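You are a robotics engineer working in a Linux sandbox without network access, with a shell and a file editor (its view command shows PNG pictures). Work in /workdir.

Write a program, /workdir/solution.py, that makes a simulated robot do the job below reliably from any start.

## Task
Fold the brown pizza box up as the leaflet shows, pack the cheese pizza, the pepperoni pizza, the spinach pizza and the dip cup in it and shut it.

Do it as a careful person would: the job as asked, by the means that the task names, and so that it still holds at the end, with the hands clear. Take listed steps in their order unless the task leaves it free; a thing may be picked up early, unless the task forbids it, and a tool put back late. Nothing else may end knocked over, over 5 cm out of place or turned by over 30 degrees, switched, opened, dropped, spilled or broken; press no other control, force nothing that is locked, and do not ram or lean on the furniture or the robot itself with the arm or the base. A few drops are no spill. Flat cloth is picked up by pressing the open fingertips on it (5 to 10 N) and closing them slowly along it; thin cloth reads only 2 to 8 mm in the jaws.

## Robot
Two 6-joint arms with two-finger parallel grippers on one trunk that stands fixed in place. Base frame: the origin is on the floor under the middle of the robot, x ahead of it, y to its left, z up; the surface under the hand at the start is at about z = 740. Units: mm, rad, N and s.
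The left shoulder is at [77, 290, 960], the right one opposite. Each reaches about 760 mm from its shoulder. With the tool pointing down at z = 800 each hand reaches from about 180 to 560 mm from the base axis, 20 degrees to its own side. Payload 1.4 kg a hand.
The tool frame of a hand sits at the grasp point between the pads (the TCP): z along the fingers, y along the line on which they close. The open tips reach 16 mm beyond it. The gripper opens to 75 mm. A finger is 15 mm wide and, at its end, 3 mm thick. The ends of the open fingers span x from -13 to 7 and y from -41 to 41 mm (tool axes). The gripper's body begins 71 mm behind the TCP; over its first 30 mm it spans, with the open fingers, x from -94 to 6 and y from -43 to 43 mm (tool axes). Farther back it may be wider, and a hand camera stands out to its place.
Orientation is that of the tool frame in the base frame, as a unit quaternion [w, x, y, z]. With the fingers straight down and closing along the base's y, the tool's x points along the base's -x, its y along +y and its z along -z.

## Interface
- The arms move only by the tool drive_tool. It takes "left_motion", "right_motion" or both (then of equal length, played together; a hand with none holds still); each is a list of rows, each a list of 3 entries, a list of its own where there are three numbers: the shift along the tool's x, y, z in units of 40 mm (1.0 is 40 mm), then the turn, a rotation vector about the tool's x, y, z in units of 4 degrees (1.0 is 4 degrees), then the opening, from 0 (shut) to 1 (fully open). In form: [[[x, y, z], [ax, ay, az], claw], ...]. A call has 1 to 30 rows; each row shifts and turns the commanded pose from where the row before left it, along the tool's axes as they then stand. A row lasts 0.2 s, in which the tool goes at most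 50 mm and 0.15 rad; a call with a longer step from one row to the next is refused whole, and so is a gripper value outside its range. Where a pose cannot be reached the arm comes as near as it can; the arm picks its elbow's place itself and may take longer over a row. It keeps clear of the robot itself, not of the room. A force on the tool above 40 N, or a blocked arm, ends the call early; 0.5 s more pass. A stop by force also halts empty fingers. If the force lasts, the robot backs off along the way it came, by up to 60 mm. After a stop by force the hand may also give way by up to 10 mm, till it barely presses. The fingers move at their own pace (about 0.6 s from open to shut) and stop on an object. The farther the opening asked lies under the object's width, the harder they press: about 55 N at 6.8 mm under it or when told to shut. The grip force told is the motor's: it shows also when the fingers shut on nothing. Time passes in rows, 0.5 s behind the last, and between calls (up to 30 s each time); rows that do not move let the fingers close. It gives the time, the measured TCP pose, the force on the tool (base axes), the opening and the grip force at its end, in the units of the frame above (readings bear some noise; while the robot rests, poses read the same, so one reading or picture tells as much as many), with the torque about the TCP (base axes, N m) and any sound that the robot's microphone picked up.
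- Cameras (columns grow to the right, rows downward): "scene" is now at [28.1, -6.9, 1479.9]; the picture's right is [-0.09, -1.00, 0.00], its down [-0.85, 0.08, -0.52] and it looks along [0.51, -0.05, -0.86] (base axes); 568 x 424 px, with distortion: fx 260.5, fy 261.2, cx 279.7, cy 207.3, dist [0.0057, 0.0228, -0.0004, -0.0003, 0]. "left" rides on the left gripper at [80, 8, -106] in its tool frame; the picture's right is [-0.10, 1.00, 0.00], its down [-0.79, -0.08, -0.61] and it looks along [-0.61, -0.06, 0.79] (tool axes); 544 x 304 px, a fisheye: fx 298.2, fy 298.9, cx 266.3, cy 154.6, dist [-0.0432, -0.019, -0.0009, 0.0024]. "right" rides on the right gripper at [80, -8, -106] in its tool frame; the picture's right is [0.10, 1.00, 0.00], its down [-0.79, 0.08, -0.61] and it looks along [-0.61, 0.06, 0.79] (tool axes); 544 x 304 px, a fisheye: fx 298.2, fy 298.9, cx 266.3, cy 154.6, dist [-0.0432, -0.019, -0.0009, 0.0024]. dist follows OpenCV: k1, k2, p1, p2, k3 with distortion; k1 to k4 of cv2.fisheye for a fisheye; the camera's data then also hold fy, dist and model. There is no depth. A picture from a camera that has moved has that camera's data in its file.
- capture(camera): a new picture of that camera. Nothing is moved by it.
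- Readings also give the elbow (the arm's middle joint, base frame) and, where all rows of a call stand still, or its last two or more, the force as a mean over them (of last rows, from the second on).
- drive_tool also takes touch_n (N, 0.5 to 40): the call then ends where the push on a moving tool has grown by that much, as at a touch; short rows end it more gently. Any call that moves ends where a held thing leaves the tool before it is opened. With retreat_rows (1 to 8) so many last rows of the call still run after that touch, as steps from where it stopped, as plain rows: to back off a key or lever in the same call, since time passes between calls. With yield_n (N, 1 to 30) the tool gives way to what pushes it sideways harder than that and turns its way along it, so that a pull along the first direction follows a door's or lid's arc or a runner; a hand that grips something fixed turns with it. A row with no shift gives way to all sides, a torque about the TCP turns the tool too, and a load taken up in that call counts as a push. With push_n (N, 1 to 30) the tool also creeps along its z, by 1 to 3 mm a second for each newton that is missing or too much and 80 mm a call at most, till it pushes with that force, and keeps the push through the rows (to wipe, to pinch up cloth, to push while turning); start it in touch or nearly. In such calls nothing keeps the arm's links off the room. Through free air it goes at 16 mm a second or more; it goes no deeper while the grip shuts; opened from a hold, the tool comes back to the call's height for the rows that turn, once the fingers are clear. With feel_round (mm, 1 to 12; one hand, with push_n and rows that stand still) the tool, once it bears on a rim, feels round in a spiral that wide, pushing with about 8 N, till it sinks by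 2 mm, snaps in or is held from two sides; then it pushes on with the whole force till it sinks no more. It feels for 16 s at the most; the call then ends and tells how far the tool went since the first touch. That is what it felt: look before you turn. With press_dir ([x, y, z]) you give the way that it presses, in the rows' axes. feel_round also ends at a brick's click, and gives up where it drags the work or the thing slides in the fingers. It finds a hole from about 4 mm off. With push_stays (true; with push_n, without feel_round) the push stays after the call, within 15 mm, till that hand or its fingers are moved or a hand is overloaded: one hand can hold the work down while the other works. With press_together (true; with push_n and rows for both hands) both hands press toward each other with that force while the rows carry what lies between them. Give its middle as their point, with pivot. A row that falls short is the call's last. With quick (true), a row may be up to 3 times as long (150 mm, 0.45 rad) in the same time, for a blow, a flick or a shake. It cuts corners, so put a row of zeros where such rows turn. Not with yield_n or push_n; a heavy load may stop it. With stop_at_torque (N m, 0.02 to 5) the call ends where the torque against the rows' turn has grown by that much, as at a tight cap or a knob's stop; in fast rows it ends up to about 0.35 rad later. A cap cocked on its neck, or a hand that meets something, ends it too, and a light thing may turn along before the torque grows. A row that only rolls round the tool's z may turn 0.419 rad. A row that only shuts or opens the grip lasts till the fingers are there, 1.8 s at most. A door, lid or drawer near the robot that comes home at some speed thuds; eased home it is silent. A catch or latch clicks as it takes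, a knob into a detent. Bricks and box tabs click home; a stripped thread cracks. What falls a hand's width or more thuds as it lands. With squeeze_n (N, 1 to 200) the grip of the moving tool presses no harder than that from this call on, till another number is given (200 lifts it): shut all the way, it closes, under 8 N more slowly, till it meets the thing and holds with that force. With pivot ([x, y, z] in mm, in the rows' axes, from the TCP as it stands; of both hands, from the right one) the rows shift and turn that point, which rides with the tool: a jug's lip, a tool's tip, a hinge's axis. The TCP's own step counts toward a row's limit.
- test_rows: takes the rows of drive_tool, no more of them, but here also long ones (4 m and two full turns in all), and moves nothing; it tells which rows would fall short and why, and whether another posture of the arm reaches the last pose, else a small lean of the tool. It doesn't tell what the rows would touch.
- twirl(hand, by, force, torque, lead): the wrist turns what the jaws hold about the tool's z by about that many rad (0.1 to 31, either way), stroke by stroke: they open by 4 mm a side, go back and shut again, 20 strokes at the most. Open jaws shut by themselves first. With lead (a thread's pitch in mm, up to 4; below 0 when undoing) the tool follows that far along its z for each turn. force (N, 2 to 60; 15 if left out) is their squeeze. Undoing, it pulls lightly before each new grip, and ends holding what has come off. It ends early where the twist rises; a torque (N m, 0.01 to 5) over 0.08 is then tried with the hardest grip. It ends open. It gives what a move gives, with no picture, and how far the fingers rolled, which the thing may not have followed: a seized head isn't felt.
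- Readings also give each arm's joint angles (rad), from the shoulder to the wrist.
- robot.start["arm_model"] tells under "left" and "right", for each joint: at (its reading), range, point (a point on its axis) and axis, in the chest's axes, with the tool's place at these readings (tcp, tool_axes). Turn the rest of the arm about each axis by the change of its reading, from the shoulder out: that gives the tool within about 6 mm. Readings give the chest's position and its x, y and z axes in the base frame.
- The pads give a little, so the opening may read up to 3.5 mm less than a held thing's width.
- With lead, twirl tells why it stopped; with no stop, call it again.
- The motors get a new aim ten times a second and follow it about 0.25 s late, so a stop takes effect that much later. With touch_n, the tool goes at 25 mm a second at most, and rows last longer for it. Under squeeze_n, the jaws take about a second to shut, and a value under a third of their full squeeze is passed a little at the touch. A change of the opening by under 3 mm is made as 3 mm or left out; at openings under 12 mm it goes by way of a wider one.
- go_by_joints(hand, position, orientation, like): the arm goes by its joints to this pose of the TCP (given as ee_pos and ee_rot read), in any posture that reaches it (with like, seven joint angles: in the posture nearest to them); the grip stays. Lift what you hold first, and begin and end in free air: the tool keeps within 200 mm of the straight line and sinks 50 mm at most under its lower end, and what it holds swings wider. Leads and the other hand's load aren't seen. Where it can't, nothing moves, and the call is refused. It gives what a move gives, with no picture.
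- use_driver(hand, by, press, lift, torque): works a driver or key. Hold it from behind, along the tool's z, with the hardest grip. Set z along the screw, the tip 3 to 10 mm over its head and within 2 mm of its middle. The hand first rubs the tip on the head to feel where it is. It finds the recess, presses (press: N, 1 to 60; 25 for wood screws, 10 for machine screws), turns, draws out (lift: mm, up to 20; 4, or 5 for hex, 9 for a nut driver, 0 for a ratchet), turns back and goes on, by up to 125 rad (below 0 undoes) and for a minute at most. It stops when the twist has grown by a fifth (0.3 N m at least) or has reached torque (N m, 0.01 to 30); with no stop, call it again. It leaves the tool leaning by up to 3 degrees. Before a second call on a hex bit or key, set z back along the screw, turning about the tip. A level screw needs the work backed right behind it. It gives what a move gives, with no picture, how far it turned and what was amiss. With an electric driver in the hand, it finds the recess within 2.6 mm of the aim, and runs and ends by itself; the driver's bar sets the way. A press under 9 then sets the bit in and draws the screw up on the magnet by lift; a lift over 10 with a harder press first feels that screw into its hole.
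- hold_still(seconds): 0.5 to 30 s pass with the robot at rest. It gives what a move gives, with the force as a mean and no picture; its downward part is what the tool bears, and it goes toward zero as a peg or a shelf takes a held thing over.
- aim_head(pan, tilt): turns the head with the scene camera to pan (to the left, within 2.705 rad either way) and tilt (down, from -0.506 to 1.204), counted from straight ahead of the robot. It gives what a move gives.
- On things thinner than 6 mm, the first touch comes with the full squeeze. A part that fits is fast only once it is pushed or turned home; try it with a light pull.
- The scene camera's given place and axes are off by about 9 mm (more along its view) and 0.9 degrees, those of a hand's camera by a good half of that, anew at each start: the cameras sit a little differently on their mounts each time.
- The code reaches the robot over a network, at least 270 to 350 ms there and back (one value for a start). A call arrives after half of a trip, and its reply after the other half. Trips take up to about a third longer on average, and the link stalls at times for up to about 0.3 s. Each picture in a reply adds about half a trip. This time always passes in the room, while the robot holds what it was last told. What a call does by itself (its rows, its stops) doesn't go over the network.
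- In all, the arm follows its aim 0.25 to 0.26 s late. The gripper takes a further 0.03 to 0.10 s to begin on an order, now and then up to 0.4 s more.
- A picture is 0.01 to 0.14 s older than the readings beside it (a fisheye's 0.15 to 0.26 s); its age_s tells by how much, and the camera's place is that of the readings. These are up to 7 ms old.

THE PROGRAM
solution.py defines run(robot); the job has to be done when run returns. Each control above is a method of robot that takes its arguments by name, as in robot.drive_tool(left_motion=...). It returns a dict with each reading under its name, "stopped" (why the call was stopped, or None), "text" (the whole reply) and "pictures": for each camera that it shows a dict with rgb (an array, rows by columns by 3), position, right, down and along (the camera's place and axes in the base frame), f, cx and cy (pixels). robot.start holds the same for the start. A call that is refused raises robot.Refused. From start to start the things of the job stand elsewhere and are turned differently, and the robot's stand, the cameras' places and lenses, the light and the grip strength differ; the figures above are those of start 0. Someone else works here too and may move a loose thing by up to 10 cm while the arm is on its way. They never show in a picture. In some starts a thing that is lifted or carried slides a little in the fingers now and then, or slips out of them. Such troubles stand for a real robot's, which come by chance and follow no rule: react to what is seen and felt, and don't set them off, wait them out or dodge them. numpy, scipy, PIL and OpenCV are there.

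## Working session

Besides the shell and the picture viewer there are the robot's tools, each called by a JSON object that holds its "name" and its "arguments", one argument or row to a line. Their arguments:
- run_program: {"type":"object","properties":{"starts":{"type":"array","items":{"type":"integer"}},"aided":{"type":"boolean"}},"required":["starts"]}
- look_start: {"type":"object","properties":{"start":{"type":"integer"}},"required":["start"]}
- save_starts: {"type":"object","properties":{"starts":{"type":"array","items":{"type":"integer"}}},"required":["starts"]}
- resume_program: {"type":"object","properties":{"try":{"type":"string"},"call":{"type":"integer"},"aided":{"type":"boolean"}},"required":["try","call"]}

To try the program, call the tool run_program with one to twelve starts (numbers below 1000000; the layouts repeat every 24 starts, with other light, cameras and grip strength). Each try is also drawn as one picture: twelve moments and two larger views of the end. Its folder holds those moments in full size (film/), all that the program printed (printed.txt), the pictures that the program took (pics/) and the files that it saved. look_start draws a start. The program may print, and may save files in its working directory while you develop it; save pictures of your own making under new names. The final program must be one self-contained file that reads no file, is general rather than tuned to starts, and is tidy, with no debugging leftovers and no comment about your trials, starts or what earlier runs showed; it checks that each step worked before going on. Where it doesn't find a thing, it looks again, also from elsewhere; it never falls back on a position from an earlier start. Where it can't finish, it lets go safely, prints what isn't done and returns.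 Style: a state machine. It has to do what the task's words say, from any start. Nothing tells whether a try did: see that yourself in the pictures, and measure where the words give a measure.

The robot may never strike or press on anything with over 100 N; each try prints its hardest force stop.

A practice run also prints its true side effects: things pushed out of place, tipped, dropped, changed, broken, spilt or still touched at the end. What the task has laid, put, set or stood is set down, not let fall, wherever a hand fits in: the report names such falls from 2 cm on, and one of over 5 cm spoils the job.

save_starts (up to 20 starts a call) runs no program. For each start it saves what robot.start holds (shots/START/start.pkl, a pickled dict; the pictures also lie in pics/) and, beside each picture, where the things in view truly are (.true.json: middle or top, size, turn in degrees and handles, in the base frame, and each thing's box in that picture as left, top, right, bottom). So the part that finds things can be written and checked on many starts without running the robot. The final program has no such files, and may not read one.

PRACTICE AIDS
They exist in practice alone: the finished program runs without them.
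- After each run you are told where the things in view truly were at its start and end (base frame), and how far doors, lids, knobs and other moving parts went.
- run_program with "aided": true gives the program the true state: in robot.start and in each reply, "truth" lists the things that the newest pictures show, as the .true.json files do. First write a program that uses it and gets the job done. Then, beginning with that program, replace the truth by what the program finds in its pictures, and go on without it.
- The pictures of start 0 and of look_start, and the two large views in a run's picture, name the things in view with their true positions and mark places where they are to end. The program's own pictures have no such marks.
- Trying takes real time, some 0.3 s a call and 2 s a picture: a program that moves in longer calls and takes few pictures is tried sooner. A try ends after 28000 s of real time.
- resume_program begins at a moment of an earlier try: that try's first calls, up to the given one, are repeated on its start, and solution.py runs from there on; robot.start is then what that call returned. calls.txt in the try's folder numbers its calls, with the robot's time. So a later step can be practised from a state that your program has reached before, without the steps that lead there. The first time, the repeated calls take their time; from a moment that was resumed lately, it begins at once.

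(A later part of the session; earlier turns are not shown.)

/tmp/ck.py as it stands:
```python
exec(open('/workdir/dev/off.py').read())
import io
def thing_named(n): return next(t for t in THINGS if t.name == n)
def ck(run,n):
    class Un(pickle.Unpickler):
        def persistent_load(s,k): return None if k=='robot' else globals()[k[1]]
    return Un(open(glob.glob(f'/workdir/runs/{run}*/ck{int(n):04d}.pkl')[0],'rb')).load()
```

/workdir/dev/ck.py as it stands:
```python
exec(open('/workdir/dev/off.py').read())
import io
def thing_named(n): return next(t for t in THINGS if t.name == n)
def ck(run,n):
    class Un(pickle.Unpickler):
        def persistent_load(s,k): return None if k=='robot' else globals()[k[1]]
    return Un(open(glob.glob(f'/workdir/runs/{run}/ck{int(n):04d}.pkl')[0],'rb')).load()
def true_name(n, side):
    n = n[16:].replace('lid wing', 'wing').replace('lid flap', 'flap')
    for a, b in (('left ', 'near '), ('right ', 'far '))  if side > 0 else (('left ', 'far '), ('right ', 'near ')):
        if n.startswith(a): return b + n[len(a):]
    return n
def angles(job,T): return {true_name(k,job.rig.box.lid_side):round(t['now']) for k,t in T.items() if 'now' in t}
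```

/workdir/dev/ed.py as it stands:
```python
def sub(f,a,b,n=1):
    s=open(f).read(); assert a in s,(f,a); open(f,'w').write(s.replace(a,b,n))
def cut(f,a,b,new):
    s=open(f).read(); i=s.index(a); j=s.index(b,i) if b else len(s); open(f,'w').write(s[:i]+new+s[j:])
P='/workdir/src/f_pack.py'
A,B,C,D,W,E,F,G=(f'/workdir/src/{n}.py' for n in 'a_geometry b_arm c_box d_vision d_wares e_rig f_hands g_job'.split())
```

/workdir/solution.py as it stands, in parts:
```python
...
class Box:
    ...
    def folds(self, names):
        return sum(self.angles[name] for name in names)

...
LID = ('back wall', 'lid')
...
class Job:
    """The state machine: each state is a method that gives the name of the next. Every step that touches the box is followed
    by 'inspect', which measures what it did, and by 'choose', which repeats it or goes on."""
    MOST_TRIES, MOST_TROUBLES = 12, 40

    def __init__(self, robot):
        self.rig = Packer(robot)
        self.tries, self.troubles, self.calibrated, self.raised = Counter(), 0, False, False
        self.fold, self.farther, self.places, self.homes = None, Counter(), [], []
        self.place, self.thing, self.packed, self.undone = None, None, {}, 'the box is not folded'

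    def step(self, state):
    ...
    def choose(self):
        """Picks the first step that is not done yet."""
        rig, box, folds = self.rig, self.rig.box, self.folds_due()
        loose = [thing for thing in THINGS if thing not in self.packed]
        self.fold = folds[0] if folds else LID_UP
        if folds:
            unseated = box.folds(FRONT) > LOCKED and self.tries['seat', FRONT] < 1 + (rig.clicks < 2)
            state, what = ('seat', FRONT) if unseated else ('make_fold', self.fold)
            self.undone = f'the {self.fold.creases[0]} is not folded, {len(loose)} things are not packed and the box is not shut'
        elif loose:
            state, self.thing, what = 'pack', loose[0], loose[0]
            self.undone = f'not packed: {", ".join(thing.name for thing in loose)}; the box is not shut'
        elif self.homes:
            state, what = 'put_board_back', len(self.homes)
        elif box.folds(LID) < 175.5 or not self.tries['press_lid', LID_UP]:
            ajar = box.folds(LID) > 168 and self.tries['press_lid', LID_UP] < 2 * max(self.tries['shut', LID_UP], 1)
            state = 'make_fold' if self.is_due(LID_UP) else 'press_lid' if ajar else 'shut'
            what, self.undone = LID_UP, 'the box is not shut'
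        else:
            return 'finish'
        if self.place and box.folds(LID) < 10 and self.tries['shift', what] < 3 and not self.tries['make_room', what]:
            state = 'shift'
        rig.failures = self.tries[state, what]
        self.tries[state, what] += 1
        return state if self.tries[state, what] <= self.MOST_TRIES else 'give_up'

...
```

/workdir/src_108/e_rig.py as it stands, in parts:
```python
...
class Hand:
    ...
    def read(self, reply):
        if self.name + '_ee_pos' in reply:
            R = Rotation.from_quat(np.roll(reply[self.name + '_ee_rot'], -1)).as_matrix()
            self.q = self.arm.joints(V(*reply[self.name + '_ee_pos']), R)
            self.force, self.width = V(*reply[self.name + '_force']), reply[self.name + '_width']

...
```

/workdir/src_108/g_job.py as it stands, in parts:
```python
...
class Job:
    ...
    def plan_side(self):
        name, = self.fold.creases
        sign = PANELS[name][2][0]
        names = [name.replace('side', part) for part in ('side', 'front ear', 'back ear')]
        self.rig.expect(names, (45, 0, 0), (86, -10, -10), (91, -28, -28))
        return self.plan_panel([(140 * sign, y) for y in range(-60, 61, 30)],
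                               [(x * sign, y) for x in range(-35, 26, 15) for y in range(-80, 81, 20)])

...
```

```bash
cd /workdir && cat > /tmp/t.py <<'Q'
exec(open('/workdir/dev/ck.py').read())
def say(*a):
    if a[0]=='team': print('  ',*a[1:])
for run,n in (('101_start7220',148),('101_start7219',163)):
    job,state,T=ck(run,n); job.rig.chance=np.random.default_rng(1)
    for size in (3,7):
        print(run,size)
        for k in range(7):
            job.rig.failures=k+1
            job.rig.variety=lambda s=None: job.rig.chance.random(s)*size
            try: job.plan_side()
            except NoRoom: print('noroom')
Q
OMP_NUM_THREADS=1 python3 /tmp/t.py; grep -n "variety" src/*.py
```

```text
101_start7220 3
   6.2 left [148. -60.   0.] [-0.19, -0.48, -0.86] holder [-35. -80.   3.] [0.48, 0.25, -0.84]
   5.8 left [148. -30.   0.] [-0.19, -0.48, -0.86] holder [-35.  20.   3.] [0.33, 0.17, -0.93]
   6.3 left [148. -60.   0.] [-0.19, -0.48, -0.86] holder [-35. -20.   3.] [0.17, 0.52, -0.84]
   7.9 left [148. -30.   0.] [-0.19, -0.48, -0.86] holder [-35. -60.   3.] [0.48, 0.25, -0.84]
   6.6 left [148. -60.   0.] [-0.19, 0.02, -0.98] holder [ -5. -20.   3.] [0.17, 0.52, -0.84]
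   6.0 left [148. -30.   0.] [-0.19, -0.48, -0.86] holder [-35. -60.   3.] [0.48, 0.25, -0.84]
   7.3 left [148. -30.   0.] [-0.19, -0.48, -0.86] holder [-35.  40.   3.] [0.33, 0.17, -0.93]
101_start7220 7
   8.5 left [148. -30.   0.] [-0.19, -0.48, -0.86] holder [-35.  20.   3.] [0.52, 0.17, -0.84]
   5.8 left [148. -30.   0.] [-0.19, -0.48, -0.86] holder [-35. -20.   3.] [0.33, 0.57, -0.75]
   7.5 left [148. -60.   0.] [-0.19, -0.25, -0.95] holder [-20.   0.   3.] [0.52, 0.17, -0.84]
   5.7 left [148. -30.   0.] [-0.19, -0.48, -0.86] holder [-35. -20.   3.] [0.33, 0.17, -0.93]
   7.0 left [148. -60.   0.] [-0.19, -0.25, -0.95] holder [-35.  20.   3.] [0.33, 0.17, -0.93]
   5.5 left [148. -30.   0.] [-0.19, -0.48, -0.86] holder [-35.  -0.   3.] [0.17, 0.52, -0.84]
   7.8 left [148. -60.   0.] [-0.19, -0.48, -0.86] holder [-35. -80.   3.] [0.48, 0.25, -0.84]
101_start7219 3
   12.7 right [148.  30.   0.] [-0.19, 0.48, -0.86] holder [-35.  40.   3.] [0.33, -0.17, -0.93]
   7.9 right [148. -30.   0.] [-0.19, 0.48, -0.86] holder [-20.  20.   3.] [0.17, -0.52, -0.84]
   8.0 right [148.   0.   0.] [-0.19, 0.48, -0.86] holder [-20.  60.   3.] [0.52, -0.17, -0.84]
   13.5 right [148.  60.   0.] [-0.19, 0.48, -0.86] holder [-20.  40.   3.] [0.52, -0.17, -0.84]
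   9.3 right [148. -60.   0.] [-0.19, -0.02, -0.98] holder [-20. -20.   3.] [0.17, -0.52, -0.84]
   8.5 right [148.  30.   0.] [-0.19, 0.48, -0.86] holder [-20.  80.   3.] [0.52, -0.17, -0.84]
   9.4 right [148.  30.   0.] [-0.19, 0.48, -0.86] holder [-20.  80.   3.] [0.52, -0.17, -0.84]
101_start7219 7
   14.9 right [148.  60.   0.] [-0.19, 0.48, -0.86] holder [-20.  20.   3.] [0.65, -0.25, -0.72]
   7.5 right [148.   0.   0.] [-0.19, 0.48, -0.86] holder [-20.  60.   3.] [0.17, -0.52, -0.84]
   10.5 right [148.   0.   0.] [-0.19, 0.48, -0.86] holder [-35. -20.   3.] [0.48, -0.25, -0.84]
   11.0 right [148.  30.   0.] [-0.19, 0.48, -0.86] holder [-20.  80.   3.] [0.52, -0.17, -0.84]
   10.3 right [148. -60.   0.] [-0.19, 0.25, -0.95] holder [-5. -0.  3.] [0.52, -0.17, -0.84]
   10.9 right [148.   0.   0.] [-0.19, 0.48, -0.86] holder [-20.  60.   3.] [0.52, -0.17, -0.84]
   12.8 right [148.  60.   0.] [-0.19, 0.48, -0.86] holder [-20.  60.   3.] [0.52, -0.17, -0.84]
src/f_hands.py:461:        costs = (off_line / 16) ** 2 + norm(points - start.point) / 150 + self.variety(len(points))
src/f_hands.py:489:    def variety(self, size=None):
src/f_hands.py:496:        options = [(cost + self.strain(hand, sum(parts, [])[::2]) + self.variety(), hand, parts) for cost, hand, parts in options]
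src/f_pack.py:156:                    key=lambda style: self.strain(pusher, [lid.lower(*style, *mark) for mark in way[::4]]) + self.variety())
```

```bash
cd /workdir && cat dev/e_pry.py | cut -c1-200; grep -n "def plumb" -A 14 src/*.py | cut -d- -f3-; grep -h "probe\|pry" runs/098_start2420/printed.txt runs/100_start2420/printed.txt | cut -c1-200 | head -12; ls -d runs/098* runs/099* runs/100* | tr '\n' ' '
```

```text
RND = np.random.default_rng()
PAD = [0]
_scoop = Crease.scoop
def scoop(self, sign, lean, end, hangs):
    s = _scoop(self, sign, lean, 60, False)
    turn = rot(np.cross(Z, self.out), PAD[0])
    s = [[a.but(R=turn @ a.R) for a in part] for part in s[:3]]
    return [s[0], s[1], s[2][:2] * 2]
Crease.scoop = scoop
Hands.variety = lambda s: RND.random() * 4
_st = Hands.stances
def stances(self, hand, points, costs, obstacles, avoid=None, limit=50., grip=0.):
    if sys._getframe(1).f_code.co_name == 'brace':
        pick = RND.random(len(Hands.AXES)) < .3; self.AXES, self.TILTS = Hands.AXES[pick], Hands.TILTS[pick] * RND.choice([1, .5])
    try: return _st(self, hand, points, costs, obstacles, avoid, limit, grip)
    finally: self.AXES, self.TILTS = Hands.AXES, Hands.TILTS
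Hands.stances = stances
def choose(self):
    if self.rig.robot.clock > 1150: return None
    self.tries['s'] = self.tries['s'] + 1 if self.place else 0
    return 'shift' if self.place and self.tries['s'] % 3 else 'trial'
def trial(self):
    rig = self.rig; T = true_angles(self, False)
    folds = [f for f in FOLDS if f.plan in ('plan_side', 'plan_wing') and abs(T.get(f.creases[0], 0)) < 2 and (f.creases[0][0] == 'f' or rig.box.centre[0] - 160 > rig.table_edge)]
    if not folds: return None
    self.fold = folds[RND.integers(len(folds))]; name = self.fold.creases[0]; PAD[0] = RND.choice([0, 0, -10, 10])
    try: hand, strokes, stance, press, _ = getattr(self, self.fold.plan)()
    finally: rig.outcomes = [{}]
    holder, first = rig.other(hand), strokes[0][0].but(force=0 * Z)
    rig.press(holder, stance, press)
    rig.travel(hand, first.shifted(22 * Z)); rig.land(hand, first)
    offset = (hand.now(first.tip).point[2] - TABLE) * Z
    rig.view(hand); p0 = true_pose(self); out = unit(-strokes[1][1].force * [1, 1, 0])
    for F in sorted(RND.choice([8, 12, 16, 21, 26], 3, replace=False)):
        speed = RND.choice([1.5, 5])
        def S(a, f): return a.shifted(offset, force=a.force[2] * Z - f * out)
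        rig.work(hand, [S(strokes[0][0], 0)], speed=5)
        rig.work(hand, [S(strokes[1][0], 6), S(strokes[1][1], min(F, 22))], speed=5)
        top = strokes[2][0].towards(strokes[2][1], .4)
        rig.work(hand, [S(strokes[2][0], F), S(top, F)], speed=speed)
        ahead = (hand.aim.point - hand.now(hand.aim.tip).point) @ out; hl = holder.load()
        rig.view(hand); d = true_pose(self) - p0; A = true_angles(self).get(name, -9)
        log('TRIAL', name.replace(' ', '_'), hand.name, F, speed, PAD[0], round(A, 1), round(ahead, 1), round(norm(d[:2]), 1), round(hand.now(first.tip).point[2] - TABLE, 1), *first.R.round(2).ravel()
        if ahead > 22:
            rig.work(hand, [hand.aim.shifted(8 * Z, force=0 * Z)], speed=10); break
        rig.work(hand, [S(top, F / 2), S(strokes[2][0], 3), S(strokes[0][0], 0).shifted(3 * Z, force=0 * Z)], speed=5)
        if norm(d[:2]) > 2.5 or A > 13: break
    rig.unsettle(3, 1); rig.park(hand); rig.let_up(holder)
    return 'inspect'
Job.choose, Job.trial = choose, trial
Job.MOST_TROUBLES = 99
print = lambda *a, **k: __import__('builtins').print(*a, **k) if 'file' in k else None
src/b_arm.py:103:def plumb(way, tool_way=X, tip=TIPS):
    """Tool axes that put this point of the tool straight below the wrist, with that axis of the tool toward that way."""
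    return frame(-Z, way) @ frame(tip - WRIST, tool_way).T


def slack(q):
    """Degrees left to the nearest joint limit; very negative out of reach."""
    return np.nan_to_num(np.degrees(np.minimum(q - LOWEST, HIGHEST - q).min(-1)), nan=-999)
[5 calibrate] [46 shift] [65 shift] [85 probe] [106 shift] [127 shift] [147 probe] [168 shift] [189 probe] [211 probe] [234 probe] [258 probe] probe: a move ended early: left hand out of reach, approa
[275 probe] [292 probe] [313 probe] [334 probe] [357 shift] [379 probe] probe: a move ended early: left hand out of reach, approached as far as the arm can: row 30 (row 30: the arm would meet the othe
[395 probe] probe: a move ended early: left hand out of reach, approached as far as the arm can: row 4 (row 4: the arm would meet the other arm; short by 10.0 mm and 0.0 rad)
[5 calibrate] [46 shift] [66 shift] [85 probe] [112 probe] [144 probe] [174 probe] [204 None] 
runs/098_start2402 runs/098_start2410 runs/098_start2413 runs/098_start2415 runs/098_start2418 runs/098_start2420 runs/098_start2422 runs/099_start2400 runs/100_start10 runs/100_start1202 runs/100_start1220 runs/100_start1222 runs/100_start13 runs/100_start2402 runs/100_start2410 runs/100_start2413 runs/100_start2415 runs/100_start2418 runs/100_start2420 runs/100_start2422 
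```

```bash
cd /workdir && python3 - <<'Q'
exec(open('dev/ed.py').read())
sub(G,'MOST_TRIES, MOST_TROUBLES = 12, 40','MOST_TRIES, MOST_TROUBLES = 18, 50')
sub(G,'''        if self.place and box.folds(LID) < 10 and self.tries['shift', what] < 3 and not self.tries['make_room', what]:
''','''        may_shift = self.tries['shift', what] < 3 + self.tries[state, what] // 2 and not self.tries['make_room', what]
        if self.place and box.folds(LID) < 10 and may_shift:
''')
Q
dev/clean.sh; diff clean_108.py solution.py; grep -niE "trial|\bstart [0-9]|layout|earlier run|debug|truth|open\(|pickle|imwrite|todo|practice" solution.py; sed -n 1,32p solution.py; grep -n "print(" solution.py; NOLOOK=1 OMP_NUM_THREADS=1 timeout 500 python3 dev/dry.py 20 2>&1 | tail -4 | cut -c1-300; dev/clean.sh
```

```text
undefined []
unused ['run'] []
2258 lines; >140: 0  >150: 0 max 140
1852c1852
<     MOST_TRIES, MOST_TROUBLES = 12, 40
---
>     MOST_TRIES, MOST_TROUBLES = 18, 50
2031c2031,2032
<         if self.place and box.folds(LID) < 10 and self.tries['shift', what] < 3 and not self.tries['make_room', what]:
---
>         may_shift = self.tries['shift', what] < 3 + self.tries[state, what] // 2 and not self.tries['make_room', what]
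>         if self.place and box.folds(LID) < 10 and may_shift:
"""Folds the brown pizza box up, packs three pizzas and the dip cup in it and shuts it. Units: mm, N, degrees unless named rad."""
import itertools
import re
from collections import Counter
from dataclasses import dataclass, field, replace
from functools import cached_property

import cv2
import numpy as np
from scipy.spatial.distance import cdist
from scipy.spatial.transform import Rotation

X, Y, Z = np.eye(3)
HANDS = ('left', 'right')
TABLE = 740.
BOARD = 12.


class Trouble(Exception):
    """A step did not go as it should."""


class NoRoom(Trouble):
    """A step cannot be done where the box stands."""


def V(*values):
    return np.array(values, float)


def norm(v):
    return np.linalg.norm(v, axis=-1)
1865:            print(f'{state}: {trouble}')
1872:        print('Not finished:', self.undone)
2041:        print('The box is folded, packed and shut.')
2229:            print('Not done: a board is not back in its place.')
The box is folded, packed and shut.
20 218.0 shift[395.  60.] side4.3 side4.1 ear1.6 ear2.8 front2.7 tuck1.7 ear4.1 ear2.9 flap1.6 lid1.2 lid_back1.2 wing3.6 wing4.6 flap1.4 h67 pack(3.0,12) h65 pack(3.0,22) h65 pack(6.0,36) h59 pack(0.3,12) lid5.1 shut press_lid t=1357 cpu=83
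undefined []
unused ['run'] []
2258 lines; >140: 0  >150: 0 max 140
```

{"name": "run_program", "arguments": {
  "starts": [9600,9601,9602,9603,9604,9605,9606,9607,9608,9609,9610,9611]
}}

```text
start 9600: the program ran to its end; ended at 2350 s after 782 calls; force stops 0; side effects: none; picture: runs/109_start9600/film.png
truly, at the start (base frame, mm): brown pizza box middle [489.0, -39.0, 741.0], turned 17.0 degrees; cheese pizza middle [430.0, 383.0, 760.0], turned -99.0 degrees; brown pizza box inside top [489.0, -37.0, 743.0], turned 17.0 degrees; pepperoni pizza middle [512.0, -386.0, 760.0], turned 147.0 degrees; spinach pizza middle [528.0, 368.0, 760.0], turned -19.0 degrees; dip cup middle [416.0, -415.0, 762.0], turned 107.0 degrees; brown pizza box left front ear middle [414.0, -189.0, 741.0], turned to -0.0 degrees (shut 90.0, open 0.0); brown pizza box left side middle [378.0, -72.0, 741.0], turned to 0.0 degrees (shut 90.0, open 0.0); brown pizza box left back ear middle [344.0, 43.0, 741.0], turned to 0.0 degrees (shut 90.0, open 0.0); brown pizza box lid flap middle [388.0, 294.0, 741.0], turned to 0.0 degrees (shut 90.0, open 0.0); brown pizza box front wall middle [524.0, -154.0, 741.0], turned to -0.0 degrees (shut 90.0, open 0.0); serving board middle [479.0, 376.0, 746.0], turned -99.0 degrees; brown pizza box wall top middle [532.0, -181.0, 741.0], turned to -0.0 degrees (shut 90.0, open 0.0); brown pizza box inner wall middle [540.0, -206.0, 741.0], turned to 0.0 degrees (shut 90.0, open 0.0); serving board middle [464.0, -400.0, 746.0], turned 107.0 degrees; brown pizza box back wall middle [454.0, 77.0, 741.0], turned to -0.0 degrees (shut 90.0, open 0.0)
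truly, at the end (base frame, mm): brown pizza box middle [383.0, -94.0, 741.0], turned 0.0 degrees; cheese pizza middle [344.0, -55.0, 751.0], turned -148.0 degrees; brown pizza box inside top [383.0, -92.0, 743.0], turned 0.0 degrees; pepperoni pizza middle [345.0, -131.0, 751.0], turned -157.0 degrees; spinach pizza middle [429.0, -52.0, 751.0], turned -114.0 degrees; dip cup middle [428.0, -133.0, 753.0], turned -107.0 degrees; serving board middle [464.0, -400.0, 746.0], turned 107.0 degrees; serving board middle [479.0, 376.0, 746.0], turned -99.0 degrees; brown pizza box wall top middle [382.0, -188.0, 789.0], turned to 94.4 degrees (shut 90.0, open 0.0); brown pizza box front wall middle [382.0, -191.0, 766.0], turned to 89.4 degrees (shut 90.0, open 0.0); brown pizza box inner wall middle [382.0, -184.0, 765.0], turned to 84.8 degrees (shut 90.0, open 0.0); brown pizza box lid flap middle [382.0, -179.0, 768.0], turned to 86.4 degrees (shut 90.0, open 0.0)
truly, parts that move: brown pizza box left front ear turns from 90 (shut) to 0 (open) degrees: -0 at the start, -46.7 to 149.9 on the way, 89.6 at the end; brown pizza box left side turns from 90 (shut) to 0 (open) degrees: 0 at the start, 0 to 151.1 on the way, 89.7 at the end; brown pizza box left back ear turns from 90 (shut) to 0 (open) degrees: 0 at the start, -46.6 to 150.7 on the way, 89.4 at the end; brown pizza box lid flap turns from 90 (shut) to 0 (open) degrees: 0 at the start, 0 to 107.9 on the way, 86.4 at the end; brown pizza box front wall turns from 90 (shut) to 0 (open) degrees: -0 at the start, -0 to 90.6 on the way, 89.4 at the end; brown pizza box wall top turns from 90 (shut) to 0 (open) degrees: -0 at the start, -0 to 98.3 on the way, 94.4 at the end; brown pizza box inner wall turns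 from 90 (shut) to 0 (open) degrees: 0 at the start, 0 to 110.9 on the way, 84.8 at the end; brown pizza box back wall turns from 90 (shut) to 0 (open) degrees: -0 at the start, -0.1 to 90.6 on the way, 87.4 at the end
The box is folded, packed and shut.

start 9601: the program ran to its end; ended at 2291 s after 771 calls; force stops 0; side effects: none; picture: runs/109_start9601/film.png
truly, at the start (base frame, mm): brown pizza box middle [479.0, -20.0, 741.0], turned 19.0 degrees; cheese pizza middle [494.0, 480.0, 760.0], turned 90.0 degrees; brown pizza box inside top [479.0, -18.0, 743.0], turned 19.0 degrees; pepperoni pizza middle [490.0, -421.0, 760.0], turned 26.0 degrees; spinach pizza middle [394.0, 481.0, 760.0], turned 170.0 degrees; dip cup middle [513.0, -324.0, 762.0], turned -14.0 degrees; brown pizza box left lid wing middle [303.0, 173.0, 741.0], turned to 0.0 degrees (shut 90.0, open 0.0); brown pizza box lid middle [404.0, 204.0, 741.0], turned to 0.0 degrees (shut 90.0, open 0.0); brown pizza box left back ear middle [332.0, 57.0, 741.0], turned to 0.0 degrees (shut 90.0, open 0.0); brown pizza box back wall middle [441.0, 95.0, 741.0], turned to -0.0 degrees (shut 90.0, open 0.0); brown pizza box lid flap middle [369.0, 309.0, 741.0], turned to 0.0 degrees (shut 90.0, open 0.0); brown pizza box right lid wing middle [504.0, 241.0, 741.0], turned to 0.0 degrees (shut 90.0, open 0.0); brown pizza box right back ear middle [551.0, 131.0, 741.0], turned to 0.0 degrees (shut 90.0, open 0.0); brown pizza box left side middle [370.0, -57.0, 741.0], turned to 0.0 degrees (shut 90.0, open 0.0); serving board middle [501.0, -373.0, 746.0], turned -14.0 degrees; brown pizza box right side middle [589.0, 17.0, 741.0], turned to 0.0 degrees (shut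 90.0, open 0.0)
truly, at the end (base frame, mm): brown pizza box middle [398.0, -85.0, 741.0], turned 1.0 degrees; brown pizza box inside top [398.0, -83.0, 743.0], turned 1.0 degrees; serving board middle [444.0, 480.0, 746.0], turned 90.0 degrees; serving board middle [501.0, -373.0, 746.0], turned -14.0 degrees; brown pizza box wall top middle [399.0, -178.0, 789.0], turned to 93.7 degrees (shut 90.0, open 0.0); brown pizza box front wall middle [399.0, -181.0, 766.0], turned to 89.4 degrees (shut 90.0, open 0.0); brown pizza box inner wall middle [399.0, -174.0, 765.0], turned to 85.4 degrees (shut 90.0, open 0.0)
truly, parts that move: brown pizza box left lid wing turns from 90 (shut) to 0 (open) degrees: 0 at the start, 0 to 157.9 on the way, 94 at the end; brown pizza box lid turns from 90 (shut) to 0 (open) degrees: 0 at the start, -2.2 to 94.6 on the way, 94.6 at the end; brown pizza box left back ear turns from 90 (shut) to 0 (open) degrees: 0 at the start, -32.8 to 150.4 on the way, 89.4 at the end; brown pizza box back wall turns from 90 (shut) to 0 (open) degrees: -0 at the start, -2.1 to 90.6 on the way, 87.5 at the end; brown pizza box lid flap turns from 90 (shut) to 0 (open) degrees: 0 at the start, 0 to 115.9 on the way, 85.1 at the end; brown pizza box right lid wing turns from 90 (shut) to 0 (open) degrees: 0 at the start, 0 to 152.2 on the way, 90.8 at the end; brown pizza box right back ear turns from 90 (shut) to 0 (open) degrees: 0 at the start, -71.3 to 142.9 on the way, 89.4 at the end; brown pizza box left side turns from 90 (shut) to 0 (open) degrees: 0 at the start, 0 to 147.8 on the way, 89.6 at the end
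make_fold: the finger has slipped off the card
The box is folded, packed and shut.

start 9602: the program ran to its end; ended at 2395 s after 780 calls; force stops 0; side effects: none; picture: runs/109_start9602/film.png
truly, at the start (base frame, mm): brown pizza box middle [403.0, -132.0, 741.0], turned 5.0 degrees; cheese pizza middle [681.0, 343.0, 760.0], turned 105.0 degrees; brown pizza box inside top [403.0, -131.0, 743.0], turned 5.0 degrees; pepperoni pizza middle [583.0, -446.0, 760.0], turned 89.0 degrees; spinach pizza middle [584.0, 317.0, 760.0], turned -175.0 degrees; dip cup middle [507.0, -380.0, 762.0], turned 49.0 degrees; brown pizza box lid flap middle [373.0, 214.0, 741.0], turned to 0.0 degrees (shut 90.0, open 0.0); brown pizza box left front ear middle [299.0, -264.0, 741.0], turned to -0.0 degrees (shut 90.0, open 0.0); brown pizza box inner wall middle [419.0, -307.0, 741.0], turned to 0.0 degrees (shut 90.0, open 0.0); brown pizza box wall top middle [416.0, -280.0, 741.0], turned to -0.0 degrees (shut 90.0, open 0.0); brown pizza box front wall middle [414.0, -253.0, 741.0], turned to -0.0 degrees (shut 90.0, open 0.0); brown pizza box left lid wing middle [277.0, 97.0, 741.0], turned to 0.0 degrees (shut 90.0, open 0.0); brown pizza box lid middle [382.0, 103.0, 741.0], turned to 0.0 degrees (shut 90.0, open 0.0); serving board middle [545.0, -413.0, 746.0], turned 49.0 degrees; serving board middle [632.0, 330.0, 746.0], turned 105.0 degrees; brown pizza box left side middle [288.0, -142.0, 741.0], turned to 0.0 degrees (shut 90.0, open 0.0)
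truly, at the end (base frame, mm): brown pizza box middle [404.0, -96.0, 741.0], turned 0.0 degrees; cheese pizza middle [443.0, -52.0, 751.0], turned 29.0 degrees; brown pizza box inside top [404.0, -94.0, 743.0], turned 0.0 degrees; pepperoni pizza middle [440.0, -127.0, 751.0], turned 71.0 degrees; spinach pizza middle [361.0, -50.0, 751.0], turned 149.0 degrees; dip cup middle [360.0, -129.0, 753.0], turned 103.0 degrees; serving board middle [545.0, -413.0, 746.0], turned 49.0 degrees; brown pizza box wall top middle [404.0, -190.0, 790.0], turned to 90.5 degrees (shut 90.0, open 0.0); brown pizza box front wall middle [404.0, -193.0, 766.0], turned to 89.4 degrees (shut 90.0, open 0.0); brown pizza box inner wall middle [404.0, -186.0, 766.0], turned to 88.6 degrees (shut 90.0, open 0.0); brown pizza box lid flap middle [404.0, -181.0, 764.0], turned to 85.2 degrees (shut 90.0, open 0.0); serving board middle [632.0, 330.0, 746.0], turned 105.0 degrees
truly, parts that move: brown pizza box lid flap turns from 90 (shut) to 0 (open) degrees: 0 at the start, 0 to 103 on the way, 85.2 at the end; brown pizza box left front ear turns from 90 (shut) to 0 (open) degrees: -0 at the start, -39.5 to 151.8 on the way, 89.6 at the end; brown pizza box inner wall turns from 90 (shut) to 0 (open) degrees: 0 at the start, 0 to 110.6 on the way, 88.6 at the end; brown pizza box wall top turns from 90 (shut) to 0 (open) degrees: -0 at the start, -0 to 98.4 on the way, 90.5 at the end; brown pizza box front wall turns from 90 (shut) to 0 (open) degrees: -0 at the start, -0 to 90.6 on the way, 89.4 at the end; brown pizza box left lid wing turns from 90 (shut) to 0 (open) degrees: 0 at the start, 0 to 156.1 on the way, 92.8 at the end; brown pizza box lid turns from 90 (shut) to 0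 (open) degrees: 0 at the start, -1.2 to 94.4 on the way, 94.4 at the end; brown pizza box left side turns from 90 (shut) to 0 (open) degrees: 0 at the start, 0 to 149.3 on the way, 89.7 at the end
The box is folded, packed and shut.

start 9603: the program ran to its end; ended at 2253 s after 747 calls; force stops 0; side effects: none; picture: runs/109_start9603/film.png
truly, at the start (base frame, mm): brown pizza box middle [499.0, 74.0, 741.0], turned 4.0 degrees; cheese pizza middle [417.0, 507.0, 760.0], turned -29.0 degrees; brown pizza box inside top [498.0, 75.0, 743.0], turned 4.0 degrees; pepperoni pizza middle [495.0, -275.0, 760.0], turned 155.0 degrees; spinach pizza middle [466.0, 595.0, 760.0], turned 51.0 degrees; dip cup middle [405.0, -317.0, 762.0], turned 115.0 degrees; brown pizza box left back ear middle [375.0, 186.0, 741.0], turned to 0.0 degrees (shut 90.0, open 0.0); brown pizza box left lid wing middle [376.0, 305.0, 741.0], turned to 0.0 degrees (shut 90.0, open 0.0); serving board middle [450.0, -296.0, 746.0], turned 115.0 degrees; brown pizza box back wall middle [490.0, 194.0, 741.0], turned to -0.0 degrees (shut 90.0, open 0.0); brown pizza box lid middle [482.0, 309.0, 741.0], turned to 0.0 degrees (shut 90.0, open 0.0); brown pizza box left side middle [383.0, 66.0, 741.0], turned to 0.0 degrees (shut 90.0, open 0.0); brown pizza box lid flap middle [475.0, 420.0, 741.0], turned to 0.0 degrees (shut 90.0, open 0.0); brown pizza box right lid wing middle [588.0, 320.0, 741.0], turned to 0.0 degrees (shut 90.0, open 0.0); brown pizza box right back ear middle [605.0, 202.0, 741.0], turned to 0.0 degrees (shut 90.0, open 0.0); brown pizza box left front ear middle [392.0, -57.0, 741.0], turned to -0.0 degrees (shut 90.0, open 0.0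)
truly, at the end (base frame, mm): brown pizza box middle [386.0, -95.0, 741.0], turned -3.0 degrees; serving board middle [441.0, 551.0, 746.0], turned -29.0 degrees; serving board middle [450.0, -296.0, 746.0], turned 115.0 degrees; brown pizza box wall top middle [381.0, -188.0, 789.0], turned to 94.5 degrees (shut 90.0, open 0.0); brown pizza box front wall middle [381.0, -192.0, 766.0], turned to 89.4 degrees (shut 90.0, open 0.0); brown pizza box inner wall middle [382.0, -184.0, 765.0], turned to 84.7 degrees (shut 90.0, open 0.0)
truly, parts that move: brown pizza box left back ear turns from 90 (shut) to 0 (open) degrees: 0 at the start, -61.3 to 153.2 on the way, 89.4 at the end; brown pizza box left lid wing turns from 90 (shut) to 0 (open) degrees: 0 at the start, 0 to 154.2 on the way, 91.5 at the end; brown pizza box back wall turns from 90 (shut) to 0 (open) degrees: -0 at the start, -0.9 to 90.5 on the way, 87.4 at the end; brown pizza box lid turns from 90 (shut) to 0 (open) degrees: 0 at the start, 0 to 93.8 on the way, 93.8 at the end; brown pizza box left side turns from 90 (shut) to 0 (open) degrees: 0 at the start, 0 to 155.4 on the way, 89.8 at the end; brown pizza box lid flap turns from 90 (shut) to 0 (open) degrees: 0 at the start, 0 to 103.2 on the way, 85.9 at the end; brown pizza box right lid wing turns from 90 (shut) to 0 (open) degrees: 0 at the start, 0 to 153.2 on the way, 91.1 at the end; brown pizza box right back ear turns from 90 (shut) to 0 (open) degrees: 0 at the start, -68.2 to 143.1 on the way, 89.4 at the end
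The box is folded, packed and shut.

start 9604: the program ran to its end; ended at 2325 s after 753 calls; force stops 0; side effects: none; picture: runs/109_start9604/film.png
truly, at the start (base frame, mm): brown pizza box middle [466.0, -72.0, 741.0], turned 5.0 degrees; cheese pizza middle [469.0, 381.0, 760.0], turned -53.0 degrees; brown pizza box inside top [466.0, -70.0, 743.0], turned 5.0 degrees; pepperoni pizza middle [594.0, -483.0, 760.0], turned 113.0 degrees; spinach pizza middle [548.0, 441.0, 760.0], turned 27.0 degrees; dip cup middle [498.0, -454.0, 762.0], turned 73.0 degrees; brown pizza box left front ear middle [362.0, -204.0, 741.0], turned to -0.0 degrees (shut 90.0, open 0.0); serving board middle [508.0, 411.0, 746.0], turned -53.0 degrees; brown pizza box left side middle [351.0, -82.0, 741.0], turned to 0.0 degrees (shut 90.0, open 0.0); brown pizza box wall top middle [479.0, -219.0, 741.0], turned to -0.0 degrees (shut 90.0, open 0.0); brown pizza box front wall middle [477.0, -192.0, 741.0], turned to -0.0 degrees (shut 90.0, open 0.0); brown pizza box inner wall middle [482.0, -246.0, 741.0], turned to 0.0 degrees (shut 90.0, open 0.0); brown pizza box lid flap middle [433.0, 274.0, 741.0], turned to 0.0 degrees (shut 90.0, open 0.0); brown pizza box left back ear middle [340.0, 37.0, 741.0], turned to 0.0 degrees (shut 90.0, open 0.0); brown pizza box right front ear middle [592.0, -183.0, 741.0], turned to -0.0 degrees (shut 90.0, open 0.0); brown pizza box left lid wing middle [338.0, 157.0, 741.0], turned to 0.0 degrees (shut 90.0, open 0.0)
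truly, at the end (base frame, mm): brown pizza box middle [404.0, -111.0, 741.0], turned 1.0 degrees; cheese pizza middle [363.0, -69.0, 751.0], turned -103.0 degrees; brown pizza box inside top [404.0, -109.0, 743.0], turned 1.0 degrees; pepperoni pizza middle [446.0, -151.0, 751.0], turned 95.0 degrees; spinach pizza middle [443.0, -65.0, 751.0], turned -48.0 degrees; dip cup middle [364.0, -147.0, 753.0], turned 134.0 degrees; serving board middle [508.0, 411.0, 746.0], turned -53.0 degrees; serving board middle [546.0, -468.0, 746.0], turned 73.0 degrees; brown pizza box wall top middle [406.0, -204.0, 789.0], turned to 94.5 degrees (shut 90.0, open 0.0); brown pizza box front wall middle [406.0, -208.0, 766.0], turned to 89.4 degrees (shut 90.0, open 0.0); brown pizza box inner wall middle [406.0, -200.0, 765.0], turned to 84.6 degrees (shut 90.0, open 0.0); brown pizza box lid flap middle [405.0, -196.0, 763.0], turned to 85.1 degrees (shut 90.0, open 0.0); brown pizza box right front ear middle [468.0, -203.0, 766.0], turned to 89.6 degrees (shut 90.0, open 0.0)
truly, parts that move: brown pizza box left front ear turns from 90 (shut) to 0 (open) degrees: -0 at the start, -47.1 to 151.2 on the way, 89.6 at the end; brown pizza box left side turns from 90 (shut) to 0 (open) degrees: 0 at the start, 0 to 151.4 on the way, 89.7 at the end; brown pizza box wall top turns from 90 (shut) to 0 (open) degrees: -0 at the start, -0 to 98.2 on the way, 94.5 at the end; brown pizza box front wall turns from 90 (shut) to 0 (open) degrees: -0 at the start, -0 to 90.6 on the way, 89.4 at the end; brown pizza box inner wall turns from 90 (shut) to 0 (open) degrees: 0 at the start, 0 to 111 on the way, 84.6 at the end; brown pizza box lid flap turns from 90 (shut) to 0 (open) degrees: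 0 at the start, 0 to 125.8 on the way, 85.1 at the end; brown pizza box left back ear turns from 90 (shut) to 0 (open) degrees: 0 at the start, -47.1 to 146.9 on the way, 89.4 at the end; brown pizza box right front ear turns from 90 (shut) to 0 (open) degrees: -0 at the start, -49.1 to 149.9 on the way, 89.6 at the end
make_fold: the finger has slipped off the card
The box is folded, packed and shut.

start 9605: the program ran to its end; ended at 2336 s after 756 calls; force stops 0; side effects: none; picture: runs/109_start9605/film.png
truly, at the start (base frame, mm): brown pizza box middle [475.0, -179.0, 741.0], turned -4.0 degrees; cheese pizza middle [622.0, 470.0, 760.0], turned -140.0 degrees; brown pizza box inside top [475.0, -178.0, 743.0], turned -4.0 degrees; pepperoni pizza middle [465.0, -477.0, 760.0], turned -20.0 degrees; spinach pizza middle [686.0, 393.0, 760.0], turned -60.0 degrees; dip cup middle [552.0, -427.0, 762.0], turned -60.0 degrees; brown pizza box left side middle [359.0, -170.0, 741.0], turned to 0.0 degrees (shut 90.0, open 0.0); brown pizza box left front ear middle [350.0, -293.0, 741.0], turned to -0.0 degrees (shut 90.0, open 0.0); brown pizza box left back ear middle [369.0, -51.0, 741.0], turned to 0.0 degrees (shut 90.0, open 0.0); brown pizza box front wall middle [465.0, -300.0, 741.0], turned to -0.0 degrees (shut 90.0, open 0.0); brown pizza box wall top middle [463.0, -327.0, 741.0], turned to -0.0 degrees (shut 90.0, open 0.0); brown pizza box inner wall middle [461.0, -354.0, 741.0], turned to 0.0 degrees (shut 90.0, open 0.0); brown pizza box back wall middle [484.0, -59.0, 741.0], turned to -0.0 degrees (shut 90.0, open 0.0); brown pizza box right side middle [590.0, -188.0, 741.0], turned to 0.0 degrees (shut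 90.0, open 0.0); brown pizza box right front ear middle [581.0, -310.0, 741.0], turned to -0.0 degrees (shut 90.0, open 0.0); brown pizza box left lid wing middle [388.0, 68.0, 741.0], turned to 0.0 degrees (shut 90.0, open 0.0)
truly, at the end (base frame, mm): brown pizza box middle [441.0, -96.0, 741.0], turned -3.0 degrees; serving board middle [509.0, -452.0, 746.0], turned -60.0 degrees; brown pizza box wall top middle [436.0, -190.0, 790.0], turned to 89.4 degrees (shut 90.0, open 0.0); brown pizza box front wall middle [436.0, -193.0, 766.0], turned to 89.4 degrees (shut 90.0, open 0.0); serving board middle [654.0, 432.0, 746.0], turned -140.0 degrees; brown pizza box inner wall middle [437.0, -186.0, 766.0], turned to 89.8 degrees (shut 90.0, open 0.0); brown pizza box lid flap middle [437.0, -182.0, 769.0], turned to 86.9 degrees (shut 90.0, open 0.0)
truly, parts that move: brown pizza box left side turns from 90 (shut) to 0 (open) degrees: 0 at the start, -0.4 to 157.4 on the way, 89.2 at the end; brown pizza box left front ear turns from 90 (shut) to 0 (open) degrees: -0 at the start, -67.8 to 145.9 on the way, 89.6 at the end; brown pizza box left back ear turns from 90 (shut) to 0 (open) degrees: 0 at the start, -67.8 to 149.2 on the way, 89.4 at the end; brown pizza box front wall turns from 90 (shut) to 0 (open) degrees: -0 at the start, -0.1 to 90.6 on the way, 89.4 at the end; brown pizza box wall top turns from 90 (shut) to 0 (open) degrees: -0 at the start, -0 to 98.3 on the way, 89.4 at the end; brown pizza box inner wall turns from 90 (shut) to 0 (open) degrees: 0 at the start, 0 to 110.7 on the way, 89.8 at the end; brown pizza box back wall turns from 90 (shut) to 0 (open) degrees: -0 at the start, -0.4 to 90.6 on the way, 87.4 at the end; brown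 pizza box right side turns from 90 (shut) to 0 (open) degrees: 0 at the start, 0 to 158.1 on the way, 89.2 at the end
pack: the box is not where it was
The box is folded, packed and shut.

start 9606: the program ran to its end; ended at 2304 s after 756 calls; force stops 0; side effects: none; picture: runs/109_start9606/film.png
truly, at the start (base frame, mm): brown pizza box middle [503.0, -32.0, 741.0], turned -16.0 degrees; cheese pizza middle [511.0, 449.0, 760.0], turned 54.0 degrees; brown pizza box inside top [503.0, -30.0, 743.0], turned -16.0 degrees; pepperoni pizza middle [588.0, -313.0, 760.0], turned 142.0 degrees; spinach pizza middle [430.0, 508.0, 760.0], turned 134.0 degrees; dip cup middle [490.0, -334.0, 762.0], turned 102.0 degrees; brown pizza box left front ear middle [358.0, -118.0, 741.0], turned to -0.0 degrees (shut 90.0, open 0.0); brown pizza box left side middle [392.0, 0.0, 741.0], turned to 0.0 degrees (shut 90.0, open 0.0); brown pizza box front wall middle [470.0, -148.0, 741.0], turned to -0.0 degrees (shut 90.0, open 0.0); brown pizza box wall top middle [462.0, -174.0, 741.0], turned to -0.0 degrees (shut 90.0, open 0.0); brown pizza box inner wall middle [455.0, -200.0, 741.0], turned to 0.0 degrees (shut 90.0, open 0.0); serving board middle [471.0, 478.0, 746.0], turned 54.0 degrees; brown pizza box left back ear middle [425.0, 115.0, 741.0], turned to 0.0 degrees (shut 90.0, open 0.0); brown pizza box right front ear middle [580.0, -181.0, 741.0], turned to -0.0 degrees (shut 90.0, open 0.0); brown pizza box back wall middle [536.0, 84.0, 741.0], turned to -0.0 degrees (shut 90.0, open 0.0); serving board middle [539.0, -324.0, 746.0], turned 102.0 degrees
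truly, at the end (base frame, mm): brown pizza box middle [440.0, -87.0, 741.0], turned -1.0 degrees; cheese pizza middle [403.0, -44.0, 751.0], turned 5.0 degrees; brown pizza box inside top [440.0, -85.0, 743.0], turned -1.0 degrees; pepperoni pizza middle [401.0, -123.0, 751.0], turned -81.0 degrees; spinach pizza middle [488.0, -44.0, 751.0], turned 110.0 degrees; dip cup middle [479.0, -124.0, 753.0], turned -126.0 degrees; serving board middle [471.0, 478.0, 746.0], turned 54.0 degrees; serving board middle [539.0, -324.0, 746.0], turned 102.0 degrees; brown pizza box wall top middle [440.0, -181.0, 789.0], turned to 93.5 degrees (shut 90.0, open 0.0); brown pizza box front wall middle [440.0, -184.0, 766.0], turned to 89.4 degrees (shut 90.0, open 0.0); brown pizza box inner wall middle [440.0, -177.0, 765.0], turned to 85.7 degrees (shut 90.0, open 0.0); brown pizza box lid flap middle [440.0, -172.0, 763.0], turned to 85.1 degrees (shut 90.0, open 0.0)
truly, parts that move: brown pizza box left front ear turns from 90 (shut) to 0 (open) degrees: -0 at the start, -43.3 to 149.1 on the way, 89.6 at the end; brown pizza box left side turns from 90 (shut) to 0 (open) degrees: 0 at the start, 0 to 150.3 on the way, 89.6 at the end; brown pizza box front wall turns from 90 (shut) to 0 (open) degrees: -0 at the start, -0.7 to 90.6 on the way, 89.4 at the end; brown pizza box wall top turns from 90 (shut) to 0 (open) degrees: -0 at the start, -0 to 98.3 on the way, 93.5 at the end; brown pizza box inner wall turns from 90 (shut) to 0 (open) degrees: 0 at the start, 0 to 110.7 on the way, 85.7 at the end; brown pizza box left back ear turns from 90 (shut) to 0 (open) degrees: 0 at the start, -43.3 to 147.8 on the way, 89.4 at the end; brown pizza box right front ear turns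 from 90 (shut) to 0 (open) degrees: -0 at the start, -69 to 148.3 on the way, 89.6 at the end; brown pizza box back wall turns from 90 (shut) to 0 (open) degrees: -0 at the start, -0.9 to 90.6 on the way, 87.5 at the end
make_fold: the finger has slipped off the card
The box is folded, packed and shut.

start 9607: the program ran to its end; ended at 2261 s after 741 calls; force stops 0; side effects: none; picture: runs/109_start9607/film.png
truly, at the start (base frame, mm): brown pizza box middle [450.0, 131.0, 741.0], turned 35.0 degrees; cheese pizza middle [500.0, 495.0, 760.0], turned 63.0 degrees; brown pizza box inside top [449.0, 132.0, 743.0], turned 35.0 degrees; pepperoni pizza middle [542.0, -323.0, 760.0], turned -34.0 degrees; spinach pizza middle [411.0, 540.0, 760.0], turned 143.0 degrees; dip cup middle [638.0, -296.0, 762.0], turned -74.0 degrees; brown pizza box back wall middle [381.0, 230.0, 741.0], turned to -0.0 degrees (shut 90.0, open 0.0); brown pizza box left back ear middle [287.0, 164.0, 741.0], turned to 0.0 degrees (shut 90.0, open 0.0); brown pizza box left side middle [355.0, 65.0, 741.0], turned to 0.0 degrees (shut 90.0, open 0.0); brown pizza box lid middle [315.0, 325.0, 741.0], turned to -0.0 degrees (shut 90.0, open 0.0); brown pizza box left lid wing middle [227.0, 268.0, 741.0], turned to 0.0 degrees (shut 90.0, open 0.0); brown pizza box left front ear middle [425.0, -36.0, 741.0], turned to -0.0 degrees (shut 90.0, open 0.0); brown pizza box right back ear middle [476.0, 295.0, 741.0], turned to 0.0 degrees (shut 90.0, open 0.0); brown pizza box right lid wing middle [401.0, 388.0, 741.0], turned to 0.0 degrees (shut 90.0, open 0.0); brown pizza box right side middle [545.0, 197.0, 741.0], turned to 0.0 degrees (shut 90.0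, open 0.0); brown pizza box lid flap middle [252.0, 416.0, 741.0], turned to 0.0 degrees (shut 90.0, open 0.0)
truly, at the end (base frame, mm): brown pizza box middle [417.0, -69.0, 741.0], turned 5.0 degrees; cheese pizza middle [368.0, -36.0, 751.0], turned -21.0 degrees; brown pizza box inside top [417.0, -67.0, 743.0], turned 5.0 degrees; pepperoni pizza middle [383.0, -114.0, 751.0], turned -1.0 degrees; spinach pizza middle [449.0, -28.0, 751.0], turned -20.0 degrees; dip cup middle [470.0, -112.0, 753.0], turned -108.0 degrees; serving board middle [456.0, 517.0, 746.0], turned 63.0 degrees; serving board middle [590.0, -310.0, 746.0], turned -74.0 degrees; brown pizza box wall top middle [425.0, -162.0, 789.0], turned to 94.5 degrees (shut 90.0, open 0.0); brown pizza box front wall middle [426.0, -165.0, 766.0], turned to 89.4 degrees (shut 90.0, open 0.0); brown pizza box inner wall middle [425.0, -158.0, 765.0], turned to 84.6 degrees (shut 90.0, open 0.0)
truly, parts that move: brown pizza box back wall turns from 90 (shut) to 0 (open) degrees: -0 at the start, -2.2 to 90.7 on the way, 87.4 at the end; brown pizza box left back ear turns from 90 (shut) to 0 (open) degrees: 0 at the start, -60.3 to 150.8 on the way, 89.4 at the end; brown pizza box left side turns from 90 (shut) to 0 (open) degrees: 0 at the start, 0 to 155.1 on the way, 90.3 at the end; brown pizza box lid turns from 90 (shut) to 0 (open) degrees: -0 at the start, -2.2 to 93.2 on the way, 93.2 at the end; brown pizza box left lid wing turns from 90 (shut) to 0 (open) degrees: 0 at the start, 0 to 161.7 on the way, 96.4 at the end; brown pizza box left front ear turns from 90 (shut) to 0 (open) degrees: -0 at the start, -60.4 to 147.4 on the way, 89.6 at the end; brown pizza box right back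 ear turns from 90 (shut) to 0 (open) degrees: 0 at the start, -31.2 to 150.6 on the way, 89.4 at the end; brown pizza box right lid wing turns from 90 (shut) to 0 (open) degrees: 0 at the start, 0 to 160.7 on the way, 95.8 at the end
The box is folded, packed and shut.

start 9608: the program ran to its end; ended at 2487 s after 830 calls; force stops 0; side effects: none; picture: runs/109_start9608/film.png
truly, at the start (base frame, mm): brown pizza box middle [393.0, -63.0, 741.0], turned -3.0 degrees; cheese pizza middle [529.0, 551.0, 760.0], turned 112.0 degrees; brown pizza box inside top [393.0, -61.0, 743.0], turned -3.0 degrees; pepperoni pizza middle [603.0, -350.0, 760.0], turned 156.0 degrees; spinach pizza middle [436.0, 514.0, 760.0], turned -168.0 degrees; dip cup middle [513.0, -394.0, 762.0], turned 116.0 degrees; serving board middle [558.0, -372.0, 746.0], turned 116.0 degrees; serving board middle [482.0, 532.0, 746.0], turned 112.0 degrees; brown pizza box inner wall middle [383.0, -237.0, 741.0], turned to 0.0 degrees (shut 90.0, open 0.0); brown pizza box lid flap middle [414.0, 284.0, 741.0], turned to 0.0 degrees (shut 90.0, open 0.0); brown pizza box wall top middle [384.0, -210.0, 741.0], turned to -0.0 degrees (shut 90.0, open 0.0); brown pizza box left lid wing middle [302.0, 183.0, 741.0], turned to 0.0 degrees (shut 90.0, open 0.0); brown pizza box front wall middle [386.0, -183.0, 741.0], turned to -0.0 degrees (shut 90.0, open 0.0); brown pizza box left front ear middle [271.0, -178.0, 741.0], turned to -0.0 degrees (shut 90.0, open 0.0); brown pizza box right front ear middle [501.0, -192.0, 741.0], turned to -0.0 degrees (shut 90.0, open 0.0); brown pizza box lid middle [407.0, 173.0, 741.0], turned to 0.0 degrees (shut 90.0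, open 0.0)
truly, at the end (base frame, mm): brown pizza box middle [386.0, -97.0, 741.0], turned 0.0 degrees; cheese pizza middle [433.0, -56.0, 751.0], turned 82.0 degrees; spinach pizza middle [345.0, -59.0, 751.0], turned 126.0 degrees; dip cup middle [345.0, -136.0, 753.0], turned 171.0 degrees; serving board middle [482.0, 532.0, 746.0], turned 112.0 degrees; serving board middle [558.0, -372.0, 746.0], turned 116.0 degrees; brown pizza box wall top middle [386.0, -190.0, 789.0], turned to 93.4 degrees (shut 90.0, open 0.0); brown pizza box front wall middle [386.0, -194.0, 766.0], turned to 89.4 degrees (shut 90.0, open 0.0); brown pizza box inner wall middle [386.0, -186.0, 765.0], turned to 85.7 degrees (shut 90.0, open 0.0); brown pizza box lid flap middle [386.0, -182.0, 767.0], turned to 86.3 degrees (shut 90.0, open 0.0)
truly, parts that move: brown pizza box inner wall turns from 90 (shut) to 0 (open) degrees: 0 at the start, 0 to 110.8 on the way, 85.7 at the end; brown pizza box lid flap turns from 90 (shut) to 0 (open) degrees: 0 at the start, 0 to 108.6 on the way, 86.3 at the end; brown pizza box wall top turns from 90 (shut) to 0 (open) degrees: -0 at the start, -0 to 98.3 on the way, 93.4 at the end; brown pizza box left lid wing turns from 90 (shut) to 0 (open) degrees: 0 at the start, 0 to 149.2 on the way, 88.7 at the end; brown pizza box front wall turns from 90 (shut) to 0 (open) degrees: -0 at the start, -1.1 to 90.6 on the way, 89.4 at the end; brown pizza box left front ear turns from 90 (shut) to 0 (open) degrees: -0 at the start, -40.3 to 149.7 on the way, 89.6 at the end; brown pizza box right front ear turns from 90 (shut) to 0 (open) degrees: -0 at the start, -77.7 to 148.4 on the way, 89.6 at the end; brown pizza box lid turns from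 90 (shut) to 0 (open) degrees: 0 at the start, -1.6 to 93.3 on the way, 93.3 at the end
make_fold: the finger has slipped off the card
make_fold: the finger has slipped off the card
The box is folded, packed and shut.

start 9609: the program ran to its end; ended at 2366 s after 778 calls; force stops 1, the hardest at 40 N; side effects: none; picture: runs/109_start9609/film.png
truly, at the start (base frame, mm): brown pizza box middle [472.0, 31.0, 741.0], turned 20.0 degrees; cheese pizza middle [572.0, 441.0, 760.0], turned 1.0 degrees; brown pizza box inside top [472.0, 33.0, 743.0], turned 20.0 degrees; pepperoni pizza middle [467.0, -396.0, 760.0], turned -89.0 degrees; spinach pizza middle [569.0, 541.0, 760.0], turned 81.0 degrees; dip cup middle [545.0, -459.0, 762.0], turned -129.0 degrees; brown pizza box lid flap middle [355.0, 358.0, 741.0], turned to 0.0 degrees (shut 90.0, open 0.0); serving board middle [506.0, -428.0, 746.0], turned -129.0 degrees; brown pizza box left lid wing middle [292.0, 221.0, 741.0], turned to 0.0 degrees (shut 90.0, open 0.0); brown pizza box lid middle [393.0, 254.0, 741.0], turned to -0.0 degrees (shut 90.0, open 0.0); brown pizza box right lid wing middle [491.0, 292.0, 741.0], turned to 0.0 degrees (shut 90.0, open 0.0); serving board middle [571.0, 491.0, 746.0], turned 1.0 degrees; brown pizza box left front ear middle [405.0, -123.0, 741.0], turned to -0.0 degrees (shut 90.0, open 0.0); brown pizza box left back ear middle [323.0, 106.0, 741.0], turned to 0.0 degrees (shut 90.0, open 0.0); brown pizza box back wall middle [432.0, 145.0, 741.0], turned to -0.0 degrees (shut 90.0, open 0.0)
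truly, at the end (base frame, mm): brown pizza box middle [450.0, -96.0, 741.0], turned 0.0 degrees; cheese pizza middle [490.0, -58.0, 751.0], turned 8.0 degrees; pepperoni pizza middle [411.0, -134.0, 751.0], turned -38.0 degrees; spinach pizza middle [408.0, -57.0, 751.0], turned 26.0 degrees; serving board middle [506.0, -428.0, 746.0], turned -129.0 degrees; serving board middle [571.0, 491.0, 746.0], turned 1.0 degrees; brown pizza box wall top middle [450.0, -189.0, 789.0], turned to 90.6 degrees (shut 90.0, open 0.0); brown pizza box front wall middle [450.0, -193.0, 766.0], turned to 89.4 degrees (shut 90.0, open 0.0); brown pizza box inner wall middle [450.0, -186.0, 766.0], turned to 88.6 degrees (shut 90.0, open 0.0); brown pizza box lid flap middle [450.0, -181.0, 764.0], turned to 85.3 degrees (shut 90.0, open 0.0)
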